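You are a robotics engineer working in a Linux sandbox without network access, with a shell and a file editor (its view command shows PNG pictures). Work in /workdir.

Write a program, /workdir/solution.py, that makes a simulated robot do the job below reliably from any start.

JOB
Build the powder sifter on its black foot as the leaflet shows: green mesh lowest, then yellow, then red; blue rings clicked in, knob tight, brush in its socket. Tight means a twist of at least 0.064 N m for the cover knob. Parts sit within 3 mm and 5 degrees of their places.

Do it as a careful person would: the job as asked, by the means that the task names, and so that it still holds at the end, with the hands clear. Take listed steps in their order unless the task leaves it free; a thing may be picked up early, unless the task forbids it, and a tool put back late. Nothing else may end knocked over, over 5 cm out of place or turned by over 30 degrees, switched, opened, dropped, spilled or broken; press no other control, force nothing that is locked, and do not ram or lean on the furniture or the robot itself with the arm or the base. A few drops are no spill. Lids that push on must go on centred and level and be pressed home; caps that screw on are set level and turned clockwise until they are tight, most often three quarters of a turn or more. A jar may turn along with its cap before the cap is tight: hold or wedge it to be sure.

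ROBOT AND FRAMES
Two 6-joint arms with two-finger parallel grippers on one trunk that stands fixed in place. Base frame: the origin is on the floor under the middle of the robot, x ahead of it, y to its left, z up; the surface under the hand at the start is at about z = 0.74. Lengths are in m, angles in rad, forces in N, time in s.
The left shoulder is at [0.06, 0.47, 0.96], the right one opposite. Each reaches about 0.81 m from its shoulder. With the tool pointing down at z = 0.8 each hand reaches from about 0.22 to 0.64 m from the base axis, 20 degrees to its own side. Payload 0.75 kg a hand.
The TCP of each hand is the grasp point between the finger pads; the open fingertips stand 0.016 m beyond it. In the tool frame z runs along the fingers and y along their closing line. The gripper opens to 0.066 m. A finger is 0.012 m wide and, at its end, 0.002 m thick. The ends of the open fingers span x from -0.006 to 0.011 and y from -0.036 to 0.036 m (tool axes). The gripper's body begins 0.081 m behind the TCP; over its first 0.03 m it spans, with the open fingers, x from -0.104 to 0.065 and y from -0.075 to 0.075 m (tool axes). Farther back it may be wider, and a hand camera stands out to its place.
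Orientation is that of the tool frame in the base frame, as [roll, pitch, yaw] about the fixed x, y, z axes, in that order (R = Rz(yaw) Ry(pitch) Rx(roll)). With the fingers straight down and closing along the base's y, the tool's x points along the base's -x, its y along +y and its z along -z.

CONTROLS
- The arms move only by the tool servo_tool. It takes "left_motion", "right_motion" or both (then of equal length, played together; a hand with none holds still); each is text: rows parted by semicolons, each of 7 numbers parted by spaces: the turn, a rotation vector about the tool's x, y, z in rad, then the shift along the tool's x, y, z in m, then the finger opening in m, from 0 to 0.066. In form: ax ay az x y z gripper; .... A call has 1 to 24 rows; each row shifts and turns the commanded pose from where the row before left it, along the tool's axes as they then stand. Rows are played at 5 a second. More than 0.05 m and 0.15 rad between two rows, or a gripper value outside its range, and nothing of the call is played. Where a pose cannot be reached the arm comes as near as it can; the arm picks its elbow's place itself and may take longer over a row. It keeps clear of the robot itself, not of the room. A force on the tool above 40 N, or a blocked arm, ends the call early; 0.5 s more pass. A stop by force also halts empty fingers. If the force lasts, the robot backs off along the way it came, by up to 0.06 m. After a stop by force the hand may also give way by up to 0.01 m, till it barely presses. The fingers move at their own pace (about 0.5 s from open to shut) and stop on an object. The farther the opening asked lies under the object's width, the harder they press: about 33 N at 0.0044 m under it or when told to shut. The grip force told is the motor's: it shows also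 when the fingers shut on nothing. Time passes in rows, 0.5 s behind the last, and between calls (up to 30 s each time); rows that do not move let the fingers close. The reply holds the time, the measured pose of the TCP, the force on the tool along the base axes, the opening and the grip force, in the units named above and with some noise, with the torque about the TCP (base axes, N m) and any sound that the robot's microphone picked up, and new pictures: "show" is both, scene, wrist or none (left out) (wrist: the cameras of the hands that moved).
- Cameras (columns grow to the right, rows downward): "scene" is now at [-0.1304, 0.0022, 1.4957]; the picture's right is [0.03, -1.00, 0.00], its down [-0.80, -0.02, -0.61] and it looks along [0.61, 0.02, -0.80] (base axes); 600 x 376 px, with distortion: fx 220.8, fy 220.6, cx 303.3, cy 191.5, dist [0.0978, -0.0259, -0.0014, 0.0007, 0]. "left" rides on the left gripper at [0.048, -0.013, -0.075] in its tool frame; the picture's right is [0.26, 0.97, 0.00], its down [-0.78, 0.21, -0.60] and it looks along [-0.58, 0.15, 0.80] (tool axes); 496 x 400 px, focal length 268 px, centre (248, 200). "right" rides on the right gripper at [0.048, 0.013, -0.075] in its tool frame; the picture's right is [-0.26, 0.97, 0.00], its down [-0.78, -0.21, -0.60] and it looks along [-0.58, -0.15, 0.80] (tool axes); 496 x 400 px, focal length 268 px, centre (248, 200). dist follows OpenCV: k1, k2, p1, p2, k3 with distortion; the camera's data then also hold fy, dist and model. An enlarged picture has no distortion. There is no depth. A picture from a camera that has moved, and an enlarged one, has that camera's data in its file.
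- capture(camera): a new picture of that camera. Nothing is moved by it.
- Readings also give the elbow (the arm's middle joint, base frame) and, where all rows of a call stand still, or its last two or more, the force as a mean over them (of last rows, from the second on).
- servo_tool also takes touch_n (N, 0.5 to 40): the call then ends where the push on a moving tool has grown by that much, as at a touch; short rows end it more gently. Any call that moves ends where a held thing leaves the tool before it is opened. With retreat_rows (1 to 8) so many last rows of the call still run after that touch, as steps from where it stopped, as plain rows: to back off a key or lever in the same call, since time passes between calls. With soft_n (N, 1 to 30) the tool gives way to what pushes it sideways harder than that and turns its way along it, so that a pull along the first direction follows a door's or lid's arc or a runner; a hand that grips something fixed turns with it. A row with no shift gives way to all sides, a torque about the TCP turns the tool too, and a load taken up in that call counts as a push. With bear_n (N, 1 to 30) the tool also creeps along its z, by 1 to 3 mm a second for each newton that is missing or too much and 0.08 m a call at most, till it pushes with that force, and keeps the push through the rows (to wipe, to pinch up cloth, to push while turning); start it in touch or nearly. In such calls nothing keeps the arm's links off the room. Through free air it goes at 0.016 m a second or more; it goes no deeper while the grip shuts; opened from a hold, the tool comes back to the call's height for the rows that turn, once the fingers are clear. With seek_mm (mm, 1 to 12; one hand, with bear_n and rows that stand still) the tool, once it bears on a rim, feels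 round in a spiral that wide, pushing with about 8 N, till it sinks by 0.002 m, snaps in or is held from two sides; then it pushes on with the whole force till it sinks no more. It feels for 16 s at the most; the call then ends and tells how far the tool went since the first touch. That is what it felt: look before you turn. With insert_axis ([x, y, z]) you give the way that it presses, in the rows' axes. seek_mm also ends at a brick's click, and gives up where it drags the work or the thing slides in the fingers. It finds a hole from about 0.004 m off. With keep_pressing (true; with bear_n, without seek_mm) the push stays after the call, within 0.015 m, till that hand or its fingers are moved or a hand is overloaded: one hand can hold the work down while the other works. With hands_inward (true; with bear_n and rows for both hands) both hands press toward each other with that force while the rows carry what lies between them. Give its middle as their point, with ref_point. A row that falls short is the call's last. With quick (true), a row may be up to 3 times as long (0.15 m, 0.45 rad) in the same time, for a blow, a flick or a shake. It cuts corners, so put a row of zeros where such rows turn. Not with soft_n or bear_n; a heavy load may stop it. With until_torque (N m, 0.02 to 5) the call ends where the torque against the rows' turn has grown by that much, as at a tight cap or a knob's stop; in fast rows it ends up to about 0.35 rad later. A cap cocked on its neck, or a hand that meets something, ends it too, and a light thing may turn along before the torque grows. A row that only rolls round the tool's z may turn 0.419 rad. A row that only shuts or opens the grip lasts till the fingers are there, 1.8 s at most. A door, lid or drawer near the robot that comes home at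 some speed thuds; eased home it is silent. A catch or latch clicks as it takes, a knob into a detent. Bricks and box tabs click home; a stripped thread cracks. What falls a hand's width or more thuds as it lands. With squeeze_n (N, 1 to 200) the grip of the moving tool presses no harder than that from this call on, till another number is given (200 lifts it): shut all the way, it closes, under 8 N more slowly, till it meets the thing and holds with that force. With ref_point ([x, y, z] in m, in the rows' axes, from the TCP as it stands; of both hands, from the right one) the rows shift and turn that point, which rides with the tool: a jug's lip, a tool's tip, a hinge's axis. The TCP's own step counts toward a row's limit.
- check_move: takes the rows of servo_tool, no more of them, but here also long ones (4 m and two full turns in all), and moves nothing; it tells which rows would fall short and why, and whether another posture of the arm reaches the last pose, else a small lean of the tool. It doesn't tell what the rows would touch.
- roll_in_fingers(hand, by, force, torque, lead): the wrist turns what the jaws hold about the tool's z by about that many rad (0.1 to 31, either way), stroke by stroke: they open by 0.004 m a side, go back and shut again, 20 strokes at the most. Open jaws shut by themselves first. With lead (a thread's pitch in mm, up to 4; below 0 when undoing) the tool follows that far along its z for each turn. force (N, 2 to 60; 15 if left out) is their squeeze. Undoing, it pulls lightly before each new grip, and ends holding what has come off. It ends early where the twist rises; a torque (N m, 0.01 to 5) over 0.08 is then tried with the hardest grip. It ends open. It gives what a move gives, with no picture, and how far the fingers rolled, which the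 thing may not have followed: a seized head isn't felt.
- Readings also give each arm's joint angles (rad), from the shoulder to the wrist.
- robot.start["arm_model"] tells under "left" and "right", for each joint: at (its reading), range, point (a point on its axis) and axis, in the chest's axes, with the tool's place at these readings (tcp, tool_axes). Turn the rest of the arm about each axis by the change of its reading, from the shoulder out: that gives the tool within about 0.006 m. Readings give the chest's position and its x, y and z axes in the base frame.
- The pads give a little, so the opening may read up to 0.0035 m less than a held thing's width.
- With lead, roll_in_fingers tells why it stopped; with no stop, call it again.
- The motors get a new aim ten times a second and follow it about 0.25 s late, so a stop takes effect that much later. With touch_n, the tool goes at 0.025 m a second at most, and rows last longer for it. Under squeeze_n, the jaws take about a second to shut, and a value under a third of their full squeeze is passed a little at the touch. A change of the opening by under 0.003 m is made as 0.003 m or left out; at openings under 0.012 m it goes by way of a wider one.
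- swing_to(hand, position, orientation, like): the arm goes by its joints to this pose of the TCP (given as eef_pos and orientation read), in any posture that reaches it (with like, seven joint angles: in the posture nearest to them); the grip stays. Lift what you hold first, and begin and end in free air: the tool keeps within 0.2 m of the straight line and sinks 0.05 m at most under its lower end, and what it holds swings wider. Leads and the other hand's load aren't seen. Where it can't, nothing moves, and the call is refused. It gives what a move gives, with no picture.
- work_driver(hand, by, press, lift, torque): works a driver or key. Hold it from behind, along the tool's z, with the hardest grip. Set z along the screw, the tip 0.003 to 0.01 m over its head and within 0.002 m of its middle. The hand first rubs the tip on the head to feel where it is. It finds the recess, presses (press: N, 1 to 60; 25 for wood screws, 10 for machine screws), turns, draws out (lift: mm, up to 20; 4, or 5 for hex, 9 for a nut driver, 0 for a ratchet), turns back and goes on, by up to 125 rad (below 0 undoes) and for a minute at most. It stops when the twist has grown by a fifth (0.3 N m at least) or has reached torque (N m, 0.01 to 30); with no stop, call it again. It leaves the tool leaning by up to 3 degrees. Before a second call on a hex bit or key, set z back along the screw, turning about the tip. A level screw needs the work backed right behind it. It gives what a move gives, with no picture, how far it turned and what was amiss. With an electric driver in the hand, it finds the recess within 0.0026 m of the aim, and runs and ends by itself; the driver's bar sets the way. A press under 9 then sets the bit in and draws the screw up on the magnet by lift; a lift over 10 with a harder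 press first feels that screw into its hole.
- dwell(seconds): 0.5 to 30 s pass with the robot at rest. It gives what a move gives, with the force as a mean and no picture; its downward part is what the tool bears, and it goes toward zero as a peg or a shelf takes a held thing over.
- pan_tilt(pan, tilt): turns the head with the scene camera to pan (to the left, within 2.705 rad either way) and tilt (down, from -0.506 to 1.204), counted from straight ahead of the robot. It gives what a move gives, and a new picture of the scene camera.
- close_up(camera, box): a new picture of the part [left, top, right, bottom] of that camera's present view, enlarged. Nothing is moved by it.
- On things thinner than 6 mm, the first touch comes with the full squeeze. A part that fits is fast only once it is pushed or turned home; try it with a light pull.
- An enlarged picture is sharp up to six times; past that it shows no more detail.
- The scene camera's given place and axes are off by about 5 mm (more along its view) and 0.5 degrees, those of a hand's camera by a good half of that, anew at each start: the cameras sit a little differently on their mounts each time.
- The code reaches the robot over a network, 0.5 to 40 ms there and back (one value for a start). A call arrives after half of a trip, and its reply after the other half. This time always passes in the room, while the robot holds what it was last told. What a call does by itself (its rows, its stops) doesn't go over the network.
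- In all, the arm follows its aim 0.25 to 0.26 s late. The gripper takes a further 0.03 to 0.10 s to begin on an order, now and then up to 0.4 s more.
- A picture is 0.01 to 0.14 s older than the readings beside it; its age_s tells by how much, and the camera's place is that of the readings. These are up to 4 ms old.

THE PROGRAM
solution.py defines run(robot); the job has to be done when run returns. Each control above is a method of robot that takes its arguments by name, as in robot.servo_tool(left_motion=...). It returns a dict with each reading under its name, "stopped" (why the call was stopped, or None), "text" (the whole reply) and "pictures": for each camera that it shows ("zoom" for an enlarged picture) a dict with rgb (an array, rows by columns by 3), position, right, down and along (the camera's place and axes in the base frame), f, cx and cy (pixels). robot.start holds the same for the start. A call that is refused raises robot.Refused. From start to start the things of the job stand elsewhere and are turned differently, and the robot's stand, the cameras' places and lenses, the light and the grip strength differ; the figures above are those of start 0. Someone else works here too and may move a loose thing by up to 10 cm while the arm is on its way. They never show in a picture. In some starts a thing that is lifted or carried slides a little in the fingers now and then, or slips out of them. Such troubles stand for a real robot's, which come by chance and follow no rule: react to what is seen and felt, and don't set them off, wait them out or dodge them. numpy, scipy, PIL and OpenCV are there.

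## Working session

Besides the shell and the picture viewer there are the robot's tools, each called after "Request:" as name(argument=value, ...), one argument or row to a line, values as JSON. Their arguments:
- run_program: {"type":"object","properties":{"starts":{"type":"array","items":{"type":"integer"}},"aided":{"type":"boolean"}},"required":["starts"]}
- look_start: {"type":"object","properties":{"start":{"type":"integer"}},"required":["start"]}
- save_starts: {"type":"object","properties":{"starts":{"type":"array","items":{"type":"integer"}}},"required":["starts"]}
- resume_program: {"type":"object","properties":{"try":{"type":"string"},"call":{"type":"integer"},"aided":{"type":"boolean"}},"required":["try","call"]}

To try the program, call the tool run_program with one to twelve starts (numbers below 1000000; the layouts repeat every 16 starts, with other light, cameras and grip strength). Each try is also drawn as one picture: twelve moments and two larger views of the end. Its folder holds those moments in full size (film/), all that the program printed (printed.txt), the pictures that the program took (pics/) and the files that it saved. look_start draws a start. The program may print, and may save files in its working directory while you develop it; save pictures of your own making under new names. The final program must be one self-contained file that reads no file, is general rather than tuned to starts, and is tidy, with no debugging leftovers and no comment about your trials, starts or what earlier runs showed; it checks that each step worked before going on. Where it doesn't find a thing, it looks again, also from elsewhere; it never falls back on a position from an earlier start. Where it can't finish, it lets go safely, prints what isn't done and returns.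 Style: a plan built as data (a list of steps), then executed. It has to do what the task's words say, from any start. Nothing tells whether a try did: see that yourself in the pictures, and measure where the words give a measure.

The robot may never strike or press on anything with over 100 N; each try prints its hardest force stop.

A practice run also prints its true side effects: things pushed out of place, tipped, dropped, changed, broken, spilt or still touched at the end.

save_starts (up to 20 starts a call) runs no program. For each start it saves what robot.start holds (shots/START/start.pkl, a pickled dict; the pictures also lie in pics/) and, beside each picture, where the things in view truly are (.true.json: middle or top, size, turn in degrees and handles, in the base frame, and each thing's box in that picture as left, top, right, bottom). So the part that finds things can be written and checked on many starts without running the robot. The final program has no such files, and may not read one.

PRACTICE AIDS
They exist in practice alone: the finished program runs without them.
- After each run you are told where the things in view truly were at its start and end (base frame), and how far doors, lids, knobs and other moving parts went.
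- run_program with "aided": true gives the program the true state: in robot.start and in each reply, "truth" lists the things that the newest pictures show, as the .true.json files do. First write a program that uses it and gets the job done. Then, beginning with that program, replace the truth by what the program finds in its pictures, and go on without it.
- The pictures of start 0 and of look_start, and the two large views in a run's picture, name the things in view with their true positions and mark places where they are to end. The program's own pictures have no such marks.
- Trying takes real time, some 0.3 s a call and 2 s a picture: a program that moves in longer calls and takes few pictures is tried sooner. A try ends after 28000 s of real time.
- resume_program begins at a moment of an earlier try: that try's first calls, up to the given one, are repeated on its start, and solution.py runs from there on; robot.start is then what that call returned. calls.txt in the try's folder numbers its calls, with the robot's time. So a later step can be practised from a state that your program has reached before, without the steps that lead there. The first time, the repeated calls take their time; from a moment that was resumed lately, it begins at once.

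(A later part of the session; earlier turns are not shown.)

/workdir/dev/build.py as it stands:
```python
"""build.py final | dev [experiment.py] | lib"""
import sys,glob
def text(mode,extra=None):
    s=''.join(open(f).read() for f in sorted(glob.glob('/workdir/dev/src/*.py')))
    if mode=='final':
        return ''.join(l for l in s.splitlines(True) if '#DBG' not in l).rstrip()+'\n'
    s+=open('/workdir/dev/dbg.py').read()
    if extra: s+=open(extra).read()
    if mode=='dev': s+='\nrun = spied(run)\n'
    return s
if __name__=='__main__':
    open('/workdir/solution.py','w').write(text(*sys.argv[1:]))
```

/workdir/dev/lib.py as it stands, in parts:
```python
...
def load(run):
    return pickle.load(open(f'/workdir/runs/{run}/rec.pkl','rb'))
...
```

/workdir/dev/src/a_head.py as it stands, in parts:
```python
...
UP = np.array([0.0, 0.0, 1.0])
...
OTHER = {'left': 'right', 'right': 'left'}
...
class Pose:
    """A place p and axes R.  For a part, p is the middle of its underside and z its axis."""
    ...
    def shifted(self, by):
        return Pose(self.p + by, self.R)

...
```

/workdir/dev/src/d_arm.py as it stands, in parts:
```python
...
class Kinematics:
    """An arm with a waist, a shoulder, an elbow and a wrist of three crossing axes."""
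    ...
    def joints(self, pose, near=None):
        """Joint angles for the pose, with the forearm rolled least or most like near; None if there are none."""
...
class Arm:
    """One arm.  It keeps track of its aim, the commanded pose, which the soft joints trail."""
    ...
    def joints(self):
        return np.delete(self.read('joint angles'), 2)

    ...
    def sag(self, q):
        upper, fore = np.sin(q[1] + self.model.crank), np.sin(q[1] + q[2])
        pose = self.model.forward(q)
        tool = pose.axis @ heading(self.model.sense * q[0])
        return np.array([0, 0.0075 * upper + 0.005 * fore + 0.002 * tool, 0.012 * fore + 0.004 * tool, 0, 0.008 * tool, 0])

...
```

```bash
cd /workdir/dev; cat > t26.py <<'E'
from lib import *
import matplotlib; matplotlib.use('Agg')
E
python t26.py 2>&1 | tail -1; cat > t26.py <<'E'
from lib import *
rows=[]
for run in ['017_start0','017_start2','017_start6','017_start8']:
    R=load(run); st=pickle.load(open(f'/workdir/runs/{run}/state00.pkl','rb')); M={s:Kinematics(st['model'][s],np.array([0,0,.96])) for s in OTHER}
    servo=[k for n,k,r in R['calls'] if n in('servo_tool',)]
    it=iter(servo); prev={}; lastcall=None
    for r in R['arm']:
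        if r['kind']=='servo' and r['call']!=lastcall: k=next(it); lastcall=r['call']
        m=M[r['side']]
        class A: model=m
        q=m.joints(Pose(*r['pose']),r['q']); qa=r['qa']
        if q is None or qa is None: prev.pop(r['side'],None); continue
        tr=qa-q+Arm.sag(A,q); p=prev.get(r['side']); cd=False
        if r['kind']=='servo' and 'touch_n' not in k and k[r['side']+'_motion'].count(';')>=12:
            cd=True
            if p and p[3]:
                up=m.joints(Pose(*r['aim']).shifted(.01*UP),qa)
                if up is not None: rows.append(np.concatenate([q,(qa-p[1])*1e3,tr*1e3,p[2]*1e3,(up-qa)*1e3,[(r['pose'][0]-p[4]-r['aim'][0]+p[5])@e*1e3 for e in np.eye(3)]]))
        prev[r['side']]=(q,qa,tr,cd,r['pose'][0],r['aim'][0])
rows=np.array(rows); print(len(rows))
for r in rows[np.argsort(rows[:,2])]:
    print('q1,2 %.2f %.2f'%(r[1],r[2]),'rise',r[25:27].round(0),r[28].round(0),'dqa',r[6:12].round(0),'trail',r[12:18].round(0),'err',r[30:].round(1))
E
python t26.py | sed 's/  */ /g; s/\[ /[/g; s/\. / /g' | head -90
```

```text
ModuleNotFoundError: No module named 'matplotlib'
218
q1,2 0.95 0.68 rise [-2 -30.] 30.0 dqa [-1 4 -8 -0 7 -5.] trail [-2 6 5 -8 1 9.] err [0 0.3 -0.5]
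q1,2 0.89 0.68 rise [2 -38.] 36.0 dqa [9 14 3 -13 -3 13.] trail [5 6 8 -5 -0 5.] err [1.4 0.7 1.4]
q1,2 0.94 0.69 rise [-2 -30.] 30.0 dqa [1 -3 37 -20 -23 13.] trail [-2 10 -3 -5 10 3.] err [-1.6 -0.6 0.5]
q1,2 0.88 0.71 rise [2 -37.] 35.0 dqa [4 -6 15 -4 -12 6.] trail [3 9 -1 -3 17 4.] err [-0.3 -1.6 0.4]
q1,2 0.86 0.71 rise [2 -37.] 35.0 dqa [2 7 -18 -4 12 3.] trail [-0 1 5 5 3 -8.] err [-0.6 -1 0.3]
q1,2 0.86 0.73 rise [2 -37.] 35.0 dqa [-1 -2 5 -3 -4 -3.] trail [3 6 -2 -2 9 -1.] err [0.6 1 0.6]
q1,2 0.85 0.74 rise [1 -36.] 34.0 dqa [3 8 10 4 -13 4.] trail [1 2 3 8 5 -6.] err [0.1 1.1 -0.7]
q1,2 0.84 0.78 rise [-1 -31.] 32.0 dqa [-2 -33 77 -2 -69 2.] trail [4 9 5 -1 2 -3.] err [0.1 1.7 0.5]
q1,2 0.85 0.78 rise [-2 -29.] 31.0 dqa [-4 25 -59 18 52 -9.] trail [4 5 10 -2 4 3.] err [1 -0.4 3.3]
q1,2 0.85 0.78 rise [-2 -30.] 32.0 dqa [3 1 6 -7 -18 6.] trail [5 7 8 -3 3 0.] err [0.9 -0.1 0.5]
q1,2 0.83 0.79 rise [-1 -32.] 33.0 dqa [-12 27 -70 56 41 -27.] trail [4 5 3 1 7 1.] err [0.4 0.3 -2.5]
q1,2 0.81 0.82 rise [-1 -31.] 32.0 dqa [2 40 -87 1 83 -5.] trail [4 1 10 -5 2 6.] err [0.8 0.3 -0.2]
q1,2 0.83 0.83 rise [-4 -26.] 30.0 dqa [2 -0 1 -10 -16 4.] trail [0 5 12 10 1 -8.] err [0.4 -2 2.7]
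q1,2 0.84 0.83 rise [-3 -27.] 30.0 dqa [4 3 -16 -3 7 6.] trail [2 6 4 7 5 -6.] err [0.6 -0.7 0.3]
q1,2 0.98 0.84 rise [-12 -11.] 23.0 dqa [-3 8 9 2 -11 -4.] trail [-2 3 6 1 2 5.] err [-0.3 -0.7 1.2]
q1,2 0.83 0.84 rise [-4 -26.] 30.0 dqa [-7 -18 49 42 -45 -14.] trail [3 10 -5 3 9 -2.] err [-1.2 1.3 -2.4]
q1,2 1.07 0.84 rise [-18 1.] 13.0 dqa [-12 -19 33 -18 -26 -5.] trail [3 2 2 -10 -6 2.] err [-1.5 0 -0.8]
q1,2 0.83 0.85 rise [-4 -26.] 30.0 dqa [13 -143 363 -43 -298 16.] trail [3 5 1 -2 7 -1.] err [-0.5 0.8 -1.5]
q1,2 1.06 0.85 rise [-16 -2.] 16.0 dqa [-2 6 10 -2 -7 3.] trail [-5 5 -0 9 5 -6.] err [-0.7 -0.6 1.9]
q1,2 0.80 0.85 rise [-3 -28.] 31.0 dqa [9 -3 33 -36 -24 21.] trail [3 6 8 2 3 -1.] err [-0.1 0.5 2.5]
q1,2 0.83 0.85 rise [-4 -26.] 30.0 dqa [-3 -2 8 4 2 -6.] trail [2 11 -8 7 13 -5.] err [-0.4 1.8 -2.8]
q1,2 0.70 0.86 rise [3 -39.] 36.0 dqa [-23 -212 396 12 -285 -25.] trail [-4 5 1 7 6 -7.] err [-0.3 0.1 9.4]
q1,2 0.89 0.86 rise [-8 -18.] 26.0 dqa [2 1 -7 -5 10 6.] trail [-2 -1 13 8 2 -9.] err [0.5 0.3 -2.2]
q1,2 0.93 0.87 rise [-10 -14.] 23.0 dqa [-2 6 10 -10 -18 8.] trail [-2 3 5 -3 3 4.] err [0.8 0.4 1.4]
q1,2 0.89 0.87 rise [-9 -17.] 26.0 dqa [-5 17 -2 9 -1 -10.] trail [-1 6 4 -6 9 7.] err [1 1.1 -0.7]
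q1,2 0.88 0.90 rise [-9 -17.] 26.0 dqa [-9 8 22 28 -23 -17.] trail [-3 1 12 -3 0 -4.] err [0.3 -0.2 -2.9]
q1,2 1.00 0.91 rise [-15 -6.] 19.0 dqa [2 5 -4 11 5 -8.] trail [-4 4 8 4 3 -6.] err [-0.9 0.7 -1.2]
q1,2 0.79 0.91 rise [-6 -24.] 28.0 dqa [9 5 12 -15 -12 17.] trail [4 2 6 -4 -2 3.] err [-0.2 -0.2 1.7]
q1,2 0.89 0.91 rise [-10 -15.] 25.0 dqa [-0 -0 29 -0 -20 -1.] trail [-3 -1 20 -2 -6 1.] err [0.3 0.1 1.6]
q1,2 0.93 0.92 rise [-12 -12.] 23.0 dqa [-9 11 14 10 -13 -14.] trail [-4 3 6 6 3 -1.] err [-0.2 -1.2 -2.4]
q1,2 0.99 0.92 rise [-15 -6.] 19.0 dqa [1 -7 42 -23 -11 22.] trail [-3 7 3 10 8 -10.] err [1 -0.9 1.9]
q1,2 0.89 0.92 rise [-10 -15.] 25.0 dqa [-10 10 12 16 -10 -17.] trail [-3 2 12 2 2 1.] err [1 0.3 0.6]
q1,2 0.89 0.93 rise [-10 -15.] 25.0 dqa [1 0 1 -4 4 3.] trail [-4 4 5 3 7 0.] err [-1 0.4 -1 ]
q1,2 0.72 0.93 rise [-3 -28.] 30.0 dqa [6 33 25 3 -15 -1.] trail [5 2 12 -5 1 5.] err [1.3 -1.7 -1.5]
q1,2 0.71 0.93 rise [-3 -28.] 30.0 dqa [-4 -1 -2 5 4 -5.] trail [5 7 8 5 2 -4.] err [0.1 -1.1 1.6]
q1,2 0.71 0.93 rise [-3 -28.] 30.0 dqa [-1 -8 2 -9 -4 0.] trail [2 6 5 5 9 -5.] err [1.5 0.2 2.5]
q1,2 0.72 0.93 rise [-3 -27.] 30.0 dqa [-12 15 8 20 -7 -24.] trail [2 5 2 3 3 -2.] err [-0.7 -0.4 -3.8]
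q1,2 0.71 0.93 rise [-3 -27.] 30.0 dqa [2 2 2 1 -6 2.] trail [3 8 7 5 2 -3.] err [-0.8 0.6 0.9]
q1,2 0.76 0.94 rise [-4 -26.] 30.0 dqa [-7 5 18 8 -15 -11.] trail [-3 7 -1 6 7 1.] err [-0.8 0.3 0.4]
q1,2 0.72 0.94 rise [-3 -27.] 30.0 dqa [-2 3 -2 2 0 -4.] trail [3 6 5 3 7 1.] err [0.3 0.3 -2.2]
q1,2 0.97 0.94 rise [-15 -5.] 20.0 dqa [-9 6 13 7 -16 -13.] trail [-3 7 -4 0 10 5.] err [0.1 -0.2 1.6]
q1,2 0.71 0.94 rise [-3 -28.] 30.0 dqa [2 0 3 -3 4 2.] trail [3 6 -0 2 5 -2.] err [-1 -0.8 -2.7]
q1,2 0.71 0.94 rise [-3 -27.] 30.0 dqa [3 11 -16 -11 25 9.] trail [3 9 -3 3 8 -4.] err [-1.3 0.5 -2.8]
q1,2 0.97 0.95 rise [-15 -6.] 17.0 dqa [2 -3 40 -14 -6 18.] trail [-4 10 4 0 6 -4.] err [-0.1 -0.5 2.1]
q1,2 0.82 0.95 rise [-9 -17.] 25.0 dqa [-0 -3 6 4 -1 -2.] trail [3 7 9 5 4 -7.] err [1.1 0.9 3 ]
q1,2 1.02 0.95 rise [-18 1.] 14.0 dqa [-13 -17 27 -20 -30 4.] trail [5 1 2 -10 -1 7.] err [1 0.6 -0.8]
q1,2 0.82 0.95 rise [-9 -17.] 25.0 dqa [-3 13 7 15 -13 -11.] trail [3 8 3 -3 6 2.] err [-0.1 0.6 1.6]
q1,2 0.82 0.96 rise [-9 -17.] 25.0 dqa [1 1 -7 -1 1 2.] trail [2 8 -2 7 9 -8.] err [0.6 0.4 0.2]
q1,2 0.70 0.96 rise [-3 -27.] 30.0 dqa [-1 -8 15 6 -28 -6.] trail [4 11 0 3 9 -2.] err [1.1 -0.6 4.2]
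q1,2 0.78 0.96 rise [-7 -21.] 28.0 dqa [-0 32 22 -4 -19 4.] trail [2 4 11 1 -2 3.] err [-0.4 -0.5 1.5]
q1,2 0.82 0.97 rise [-9 -17.] 25.0 dqa [-3 -1 5 1 -6 -5.] trail [4 9 -4 -4 6 5.] err [-0.6 -1.4 -1.9]
q1,2 0.88 0.97 rise [-13 -10.] 22.0 dqa [-6 12 -1 8 -2 -13.] trail [4 3 6 -5 6 7.] err [0.9 -0.2 -0.7]
q1,2 0.98 0.98 rise [-17 -2.] 14.0 dqa [-12 -9 21 -19 -16 -3.] trail [3 8 2 -8 3 -2.] err [0.3 -0 0.9]
q1,2 0.83 0.98 rise [-10 -16.] 26.0 dqa [-2 3 -2 2 0 -3.] trail [-1 3 10 0 1 4.] err [1.4 -0.5 -1.3]
q1,2 0.97 0.98 rise [-17 -2.] 14.0 dqa [-14 -13 26 -24 -23 2.] trail [1 9 1 -4 2 -3.] err [0.1 0.6 2.7]
q1,2 0.82 0.99 rise [-10 -16.] 26.0 dqa [-3 10 11 2 -7 -3.] trail [-3 8 6 -2 2 3.] err [-1.6 0.5 1.7]
q1,2 0.82 0.99 rise [-10 -16.] 26.0 dqa [-1 4 -10 -6 7 1.] trail [-3 9 -3 -2 12 1.] err [-0.4 -0.1 -0.4]
q1,2 1.00 0.99 rise [-18 0.] 11.0 dqa [-6 18 -15 -13 2 -5.] trail [-3 0 9 -2 1 -3.] err [0.2 1 -4.5]
q1,2 0.82 0.99 rise [-10 -16.] 26.0 dqa [1 -5 7 5 -4 -0.] trail [-2 7 3 -4 7 5.] err [-1.1 0.3 -0.1]
q1,2 0.92 1.00 rise [-15 -6.] 21.0 dqa [5 5 16 -11 -22 10.] trail [2 2 10 1 2 5.] err [-0.4 1.9 2.3]
q1,2 0.92 1.00 rise [-15 -5.] 20.0 dqa [2 2 -3 -1 -1 3.] trail [0 4 5 8 5 -4.] err [-0.4 0.9 -1.3]
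q1,2 0.74 1.00 rise [-7 -20.] 27.0 dqa [-9 5 17 21 -25 -23.] trail [3 0 17 5 -1 -3.] err [2.1 0.5 3.7]
q1,2 0.86 1.00 rise [-12 -12.] 24.0 dqa [-5 12 11 2 -8 -6.] trail [-3 3 10 -3 3 -1.] err [-0.1 0.3 -0.3]
q1,2 0.92 1.01 rise [-15 -5.] 20.0 dqa [-4 4 -0 11 -0 -11.] trail [2 7 3 9 5 -5.] err [-0.3 -1.2 0.5]
q1,2 0.89 1.01 rise [-14 -8.] 22.0 dqa [-3 4 -5 5 2 -6.] trail [4 7 -0 -0 8 4.] err [-0.2 -1.1 -2.8]
q1,2 0.90 1.01 rise [-14 -8.] 20.0 dqa [2 5 14 -15 -0 9.] trail [-1 3 5 -9 -2 5.] err [-0.2 -1.4 -2.2]
q1,2 0.78 1.01 rise [-8 -19.] 27.0 dqa [-1 6 -13 5 8 -2.] trail [-5 5 10 -2 3 2.] err [-0.7 2.1 0.7]
q1,2 0.79 1.01 rise [-9 -17.] 26.0 dqa [-7 4 20 16 -26 -16.] trail [-2 2 8 -1 -0 7.] err [0.1 -0.8 1.3]
q1,2 0.80 1.01 rise [-9 -16.] 26.0 dqa [3 4 -6 -4 8 4.] trail [2 7 8 3 4 -3.] err [-0.6 0.3 -0.1]
q1,2 0.88 1.01 rise [-14 -8.] 22.0 dqa [5 8 20 -5 -33 7.] trail [2 9 2 2 8 1.] err [-1.2 0.3 0.9]
q1,2 0.78 1.01 rise [-9 -18.] 27.0 dqa [2 4 -9 -3 7 4.] trail [-3 5 7 2 4 -1.] err [0.3 -0.1 -0.8]
q1,2 0.75 1.02 rise [-7 -20.] 28.0 dqa [-17 73 -52 35 0 -27.] trail [-2 9 5 3 4 -2.] err [-0.2 0.6 -0.1]
q1,2 0.74 1.02 rise [-8 -20.] 27.0 dqa [-0 5 -11 -4 4 2.] trail [4 7 4 -2 10 3.] err [0.5 0.2 0.6]
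q1,2 0.80 1.02 rise [-10 -15.] 24.0 dqa [-3 3 -13 10 7 -9.] trail [2 4 1 -5 4 6.] err [-0.6 0.8 -0.3]
q1,2 0.91 1.02 rise [-15 -7.] 18.0 dqa [-5 9 -6 -2 7 -6.] trail [-3 4 11 -5 -2 2.] err [-0.8 1 1.9]
q1,2 0.79 1.02 rise [-10 -16.] 26.0 dqa [29 18 -2 -102 2 58.] trail [4 9 2 -0 11 1.] err [1.2 -0 1.2]
q1,2 0.83 1.02 rise [-11 -14.] 25.0 dqa [-0 5 -4 5 5 -1.] trail [-4 2 10 4 0 -6.] err [0.2 0.4 -0.5]
q1,2 0.73 1.02 rise [-7 -21.] 28.0 dqa [-2 2 26 -1 -24 2.] trail [-2 2 13 1 -2 1.] err [1.2 -0.3 1.3]
q1,2 0.73 1.03 rise [-8 -19.] 27.0 dqa [-1 -3 13 4 -4 -4.] trail [3 6 5 4 4 -4.] err [-1.4 -0.8 -0.4]
q1,2 0.70 1.03 rise [-5 -24.] 30.0 dqa [-4 4 22 0 -15 -3.] trail [-3 11 1 -4 5 2.] err [-0.2 -0.3 2.2]
q1,2 0.77 1.03 rise [-9 -18.] 27.0 dqa [-4 -3 10 7 -8 -6.] trail [-2 9 2 -5 10 6.] err [0.7 -1.6 0 ]
q1,2 1.01 1.03 rise [-19 3.] 13.0 dqa [-9 -4 27 -16 -20 9.] trail [2 2 2 1 -9 4.] err [0.2 -0.4 0.9]
q1,2 0.77 1.03 rise [-9 -18.] 27.0 dqa [-6 7 21 2 -13 -9.] trail [-2 8 1 -3 9 4.] err [-0.2 -1.2 -0.5]
q1,2 0.73 1.03 rise [-7 -21.] 28.0 dqa [1 -3 8 5 -4 1.] trail [-1 4 14 -8 -2 7.] err [-0.3 0.8 1.3]
q1,2 0.82 1.04 rise [-11 -15.] 25.0 dqa [-3 1 -5 1 2 -3.] trail [-4 6 3 7 5 -6.] err [0.7 -0.3 1 ]
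q1,2 0.82 1.04 rise [-11 -14.] 25.0 dqa [-3 1 33 12 -25 -5.] trail [-4 2 8 4 -2 -5.] err [-1.6 0.2 -1.1]
q1,2 0.79 1.04 rise [-10 -14.] 24.0 dqa [-2 8 16 -12 -26 9.] trail [4 7 -4 -6 10 9.] err [-1.1 -1.3 -2.2]
q1,2 0.78 1.05 rise [-9 -17.] 26.0 dqa [-4 14 9 3 -10 -5.] trail [-1 6 6 -2 -0 3.] err [0.7 -0.9 -0.3]
q1,2 0.83 1.05 rise [-13 -11.] 24.0 dqa [-11 10 16 26 -16 -25.] trail [-3 1 9 -3 -1 6.] err [-0.2 0.3 -2.1]Exception ignored on flushing sys.stdout:
BrokenPipeError: [Errno 32] Broken pipe
```

```bash
cd /workdir; ls dev dev/src; wc -l dev/src/*.py; cat dev/src/a_head.py dev/src/b_parts.py
```

```text
dev:
build.py
dbg.py
fing.py
geo.py
lg.py
lib.py
mk.py
mont.py
prof.pkl
prof.py
prof2.py
refine.py
src
src_before_restructure
state.py
t1.py
t10.py
t11.py
t12.py
t13.py
t14.py
t15.py
t16.py
t17.py
t18.py
t19.py
t2.py
t20.py
t21.py
t22.py
t23.py
t24.py
t25.py
t26.py
t3.py
t4.py
t5.py
t6.py
t7.py
t8.py
t9.py
truthy.py
x1.py
x10.py
x2.py
x3.py
x4.py
x4_body.py
x5.py
x5_body.py
x6.py
x6f.py
x7.py
x7f.py
x8.py
x9.py
x9_body.py
x_base.py
x_tmp.py

dev/src:
a_head.py
b_parts.py
c_vision.py
d_arm.py
e_room.py
f_survey.py
g_work.py
z_main.py
  133 dev/src/a_head.py
  103 dev/src/b_parts.py
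  266 dev/src/c_vision.py
  257 dev/src/d_arm.py
  225 dev/src/e_room.py
  109 dev/src/f_survey.py
  506 dev/src/g_work.py
   38 dev/src/z_main.py
 1637 total
"""Builds the powder sifter on its foot, part by part, as the leaflet shows.

Every part is a solid of revolution, so its pose is found by fitting its rims
to the edges in a picture.  One hand carries a part while the camera of the
other watches it against the stack.  Lengths are in m and angles in rad, but
for the part drawings, which are in mm.
"""
import copy
from functools import cached_property

import cv2
import numpy as np
from scipy.spatial import ConvexHull
from scipy.spatial.distance import cdist
from scipy.spatial.transform import Rotation

MM = 0.001
DEG = np.pi / 180
UP = np.array([0.0, 0.0, 1.0])
BOARD = 0.752           # height of the board that the parts lie on
TABLE = 0.740
LEAFLET = 0.16          # how far behind the foot's middle the leaflet stands
WIDE = 0.066            # widest opening of the fingers
OTHER = {'left': 'right', 'right': 'left'}


class Setback(Exception):
    """A move or a check did not turn out as it should."""


class Refusal(Setback):
    """The robot refused a call, and has not moved."""


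class Lost(Setback):
    """A part is not where it was thought to be."""


# ---------------------------------------------------------------- geometry

def norm(v):
    return float(np.linalg.norm(v))


def unit(v):
    v = np.asarray(v, float)
    return v / (np.linalg.norm(v, axis=-1, keepdims=True) + 1e-12)


def turn(rotvec):
    return Rotation.from_rotvec(np.asarray(rotvec, float)).as_matrix()


def rotvec(matrix):
    return Rotation.from_matrix(matrix).as_rotvec()


def swing_between(a, b):
    """The shortest turn that takes the direction a to b, as a rotation vector."""
    c = np.cross(a, b)
    return unit(c) * np.arctan2(norm(c), np.dot(a, b))


def heading(azimuth):
    return np.array([np.cos(azimuth), np.sin(azimuth), 0.0])


def azimuth_of(v):
    return float(np.arctan2(v[1], v[0]))


def wrap(angle):
    return (angle + np.pi) % (2 * np.pi) - np.pi


def about(axis, angle):
    c, s = np.cos(angle), np.sin(angle)
    i, j = (axis + 1) % 3, (axis + 2) % 3
    m = np.eye(3)
    m[i, i], m[i, j], m[j, i], m[j, j] = c, -s, s, c
    return m


def tool_axes(azimuth, lean):
    """Axes of a tool that closes level and leans from straight down towards the azimuth."""
    return about(2, azimuth) @ about(1, -lean) @ np.diag([-1.0, 1.0, -1.0])


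class Pose:
    """A place p and axes R.  For a part, p is the middle of its underside and z its axis."""

    def __init__(self, p, R=None):
        self.p = np.array(p, float)
        self.R = np.eye(3) if R is None else np.array(R, float)

    @classmethod
    def standing(cls, p, axis):
        return cls(p, turn(swing_between(UP, unit(axis))))

    @property
    def axis(self):
        return self.R[:, 2]

    @property
    def tilt(self):
        return float(np.arccos(np.clip(self.R[2, 2], -1, 1)))

    def __mul__(self, other):
        return Pose(self.out(other.p), self.R @ other.R)

    def inverse(self):
        return Pose(-self.p @ self.R, self.R.T)

    def out(self, points):
        return np.asarray(points) @ self.R.T + self.p

    def into(self, points):
        return (np.asarray(points) - self.p) @ self.R

    def shifted(self, by):
        return Pose(self.p + by, self.R)

    def raised(self, by):
        return self.shifted(self.axis * by)

    def turned(self, by, centre):
        m = turn(by)
        return Pose(centre + m @ (self.p - centre), m @ self.R)

    def towards(self, other, share):
        return Pose(self.p + share * (other.p - self.p),
                    self.R @ turn(share * rotvec(self.R.T @ other.R)))

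# ------------------------------------------------------------------- parts

class Shape:
    """The drawing of a round part, in mm above its underside.

    tubes (inner radius, outer radius, low, high) are its bulk, rims (radius, height) the circles
    that show as edges, and walls (radius, low, high) the cylinders whose sides show.  pinch tells
    how it is taken: the radius of the pinched wall (0 for a pin or hub), the height of the
    fingertips and the thickness between them.  spokes (radius, height) bound what else stands out.
    """

    def __init__(self, name, tubes, rims=(), walls=(), middle=None, pinch=(0, 0, 0), spokes=(), lines=()):
        self.name = name
        self.tubes = np.reshape(tubes, (-1, 4)) * MM
        self.rims = np.reshape(rims, (-1, 2)) * MM
        self.walls = np.reshape(walls, (-1, 3)) * MM
        self.lines = np.reshape(lines, (-1, 2, 3)) * MM
        self.bulk = np.vstack([self.tubes[:, [1, 3]], np.reshape(spokes, (-1, 2)) * MM])
        self.radius, self.height = self.tubes[:, [1, 3]].max(0, initial=0)
        self.middle = self.height if middle is None else middle * MM
        self.pinch_radius, self.pinch_height, self.thickness = np.array(pinch) * MM
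        self.opening = self.thickness + 22 * MM
        self.hulls = []

    def in_fingers(self, tool, opening):
        """This shape with the fingers of a tool at that pose in its frame, which hide some of it."""
        both = copy.copy(self)
        for side in (-1, 1):
            corners = np.vstack([finger_edges(opening, side, back) for back in (0, 40, 72)])
            both.hulls = both.hulls + [ConvexHull(tool.out(corners)).equations - [0, 0, 0, 0.8 * MM]]
        return both


FOOT = Shape('foot', [(0, 61.5, 0, 12), (51, 58, 12, 21)],
             [(58, 22.3), (52.7, 22.7), (50.8, 20.4), (62, 11.7), (61.3, 0), (58.1, 14.4)], [(62, 1, 11)])
SOCKET = Shape('socket', [(7.5, 12.6, 0, 26)],
               [(12.25, 26.5), (9.4, 26.6), (7.4, 24.4), (12.6, 0), (12.65, 26)], [(12.6, 1, 25)])
PAN = Shape('pan', [(48, 50, 2, 36), (0, 48, 0, 3)], [(50, 36), (47.95, 36), (50, 2)], [(50, 3, 35)],
            pinch=(49, 24, 2))
FRAME = Shape('frame', [(47.5, 50, 25, 37), (43, 50, 7, 25), (43, 46.5, 0, 7)],
              [(50, 37), (47.75, 37), (43, 25), (47, 25), (43, 0), (50, 7)], [(50, 8, 36)], pinch=(46.5, 19.5, 7))
MESH = Shape('mesh', [(38.2, 46.5, 0, 4), (0, 12, 0, 4), (0, 5.9, 4, 22)],
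             [(46.5, 4), (38.2, 4), (12, 4), (4.3, 22), (5.9, 20.5), (46.5, 0.8)], [(5.9, 5, 20)],
             middle=4, pinch=(0, 11.5, 11.8))
RING = Shape('ring', [(47.5, 51.5, 11.6, 19.3), (43, 51.5, 7.3, 11.6), (43, 46.5, 0, 7.3)],
             [(51.5, 19.3), (48, 19.3), (43, 11.55), (46.9, 11.6), (43, 0), (51.5, 7.3)], [(51.5, 8, 19)],
             pinch=(47.2, 9.5, 8.5))
SWEEPER = Shape('sweeper', [(6.6, 11, 0, 14)], [(11, 13.6), (7.6, 14), (6.6, 12.9), (10.9, -0.2)], [(11, 5, 13)],
                pinch=(0, 9, 22), spokes=[(37, 5)])
COVER = Shape('cover', [(0, 51, 6, 10), (0, 20, 10, 12), (43, 46.5, 0, 6), (0, 8, 10, 23), (0, 3, 23, 34)],
              [(51, 10), (51, 6), (8, 13), (8, 23), (2, 34)], [(8, 14, 22), (2.9, 24, 33)],
              middle=10, pinch=(0, 18, 16))
KNOB = Shape('knob', [(0, 12.4, 0, 14), (0, 10, 14, 18)], [(10.05, 18), (12.6, 13.9), (12.65, 0)], [(12.6, 1, 13)],
             pinch=(0, 8, 25))
BRUSH = Shape('brush', [(0, 6.5, 1, 70), (0, 7.5, 70, 88), (0, 8, 88, 119)],
              [(7.5, 70.3), (7.5, 88), (8.5, 119), (5, 0)], [(6.6, 26, 68), (7.6, 72, 86)],
              middle=70, pinch=(0, 50, 13), spokes=[(14, 25), (12, 119)])

SOCKET_ON_FOOT = np.array([-81, 0, 14.4]) * MM
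NOTHING = Shape('nothing', [])
HERE = Pose(np.zeros(3))
TIP = np.array([3.7, 0, 16]) * MM       # between the fingertips, in the tool's frame
HEEL = np.array([8.5, 0, 16]) * MM      # their lowest edge when the tool leans


def finger_edges(opening, side, back):
    """Points on the four long edges of a finger, that many mm behind its tip, in the tool's frame."""
    across = np.array([(-1.1, -0.1), (8.5, -0.1), (8.6, 2.05), (-1.1, 2.0)])
    slopes = np.array([(-0.357, 0.097), (0.207, 0.097), (0.207, 0.422), (-0.357, 0.3)])
    x, y = (across + back * slopes).T
    return np.column_stack([x, side * (y + opening / MM / 2), np.full(4, 16.0 - back)]) * MM


def fingertips(opening):
    """The edges by which the fingertips show to their own camera."""
    lines = []
    for side in (-1, 1):
        tip, near, far = (finger_edges(opening, side, back) for back in (0, 20, 30))
        lines += [(tip[0], far[0]), (tip[0], tip[1]), (tip[2], near[2])]
    return Shape('fingertips', [], middle=16, lines=np.array(lines) / MM)


def hand_points(opening):
    """Points that span the hand with its cameras, in the tool's frame."""
    points = [finger_edges(opening, side, back) for side in (-1, 1) for back in (0, 10, 22, 36, 52, 70)]
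    for box in ([(-35, 35), (-75, 75), (-111, -81)], [(35, 65), (-28, 28), (-105, -68)],
                [(-104, -50), (-25, 25), (-150, -84)], [(-40, 40), (-40, 40), (-220, -130)]):
        ticks = [np.linspace(low, high, int((high - low) / 30) + 2) for low, high in box]
        points.append(np.stack(np.meshgrid(*ticks), -1).reshape(-1, 3) * MM)
    return np.vstack(points)


class Grasp:
    """A tool's pose in the frame of a part.  A wall is pinched on that side of the tool's heading."""

    def __init__(self, shape, azimuth, lean, side):
        self.azimuth, self.lean, self.side = azimuth, lean, side
        R = tool_axes(azimuth, lean)
        ahead, aside = 2 * MM * np.tan(lean), 0.0
        if shape.pinch_radius:
            ahead = 0.35 * (shape.height - shape.pinch_height + 3 * MM) * np.tan(lean + 12 * DEG)
            aside = side * np.sqrt(shape.pinch_radius ** 2 - ahead ** 2)
        self.tool = Pose(ahead * heading(azimuth) + aside * R[:, 1] + shape.pinch_height * UP - R @ TIP, R)
```

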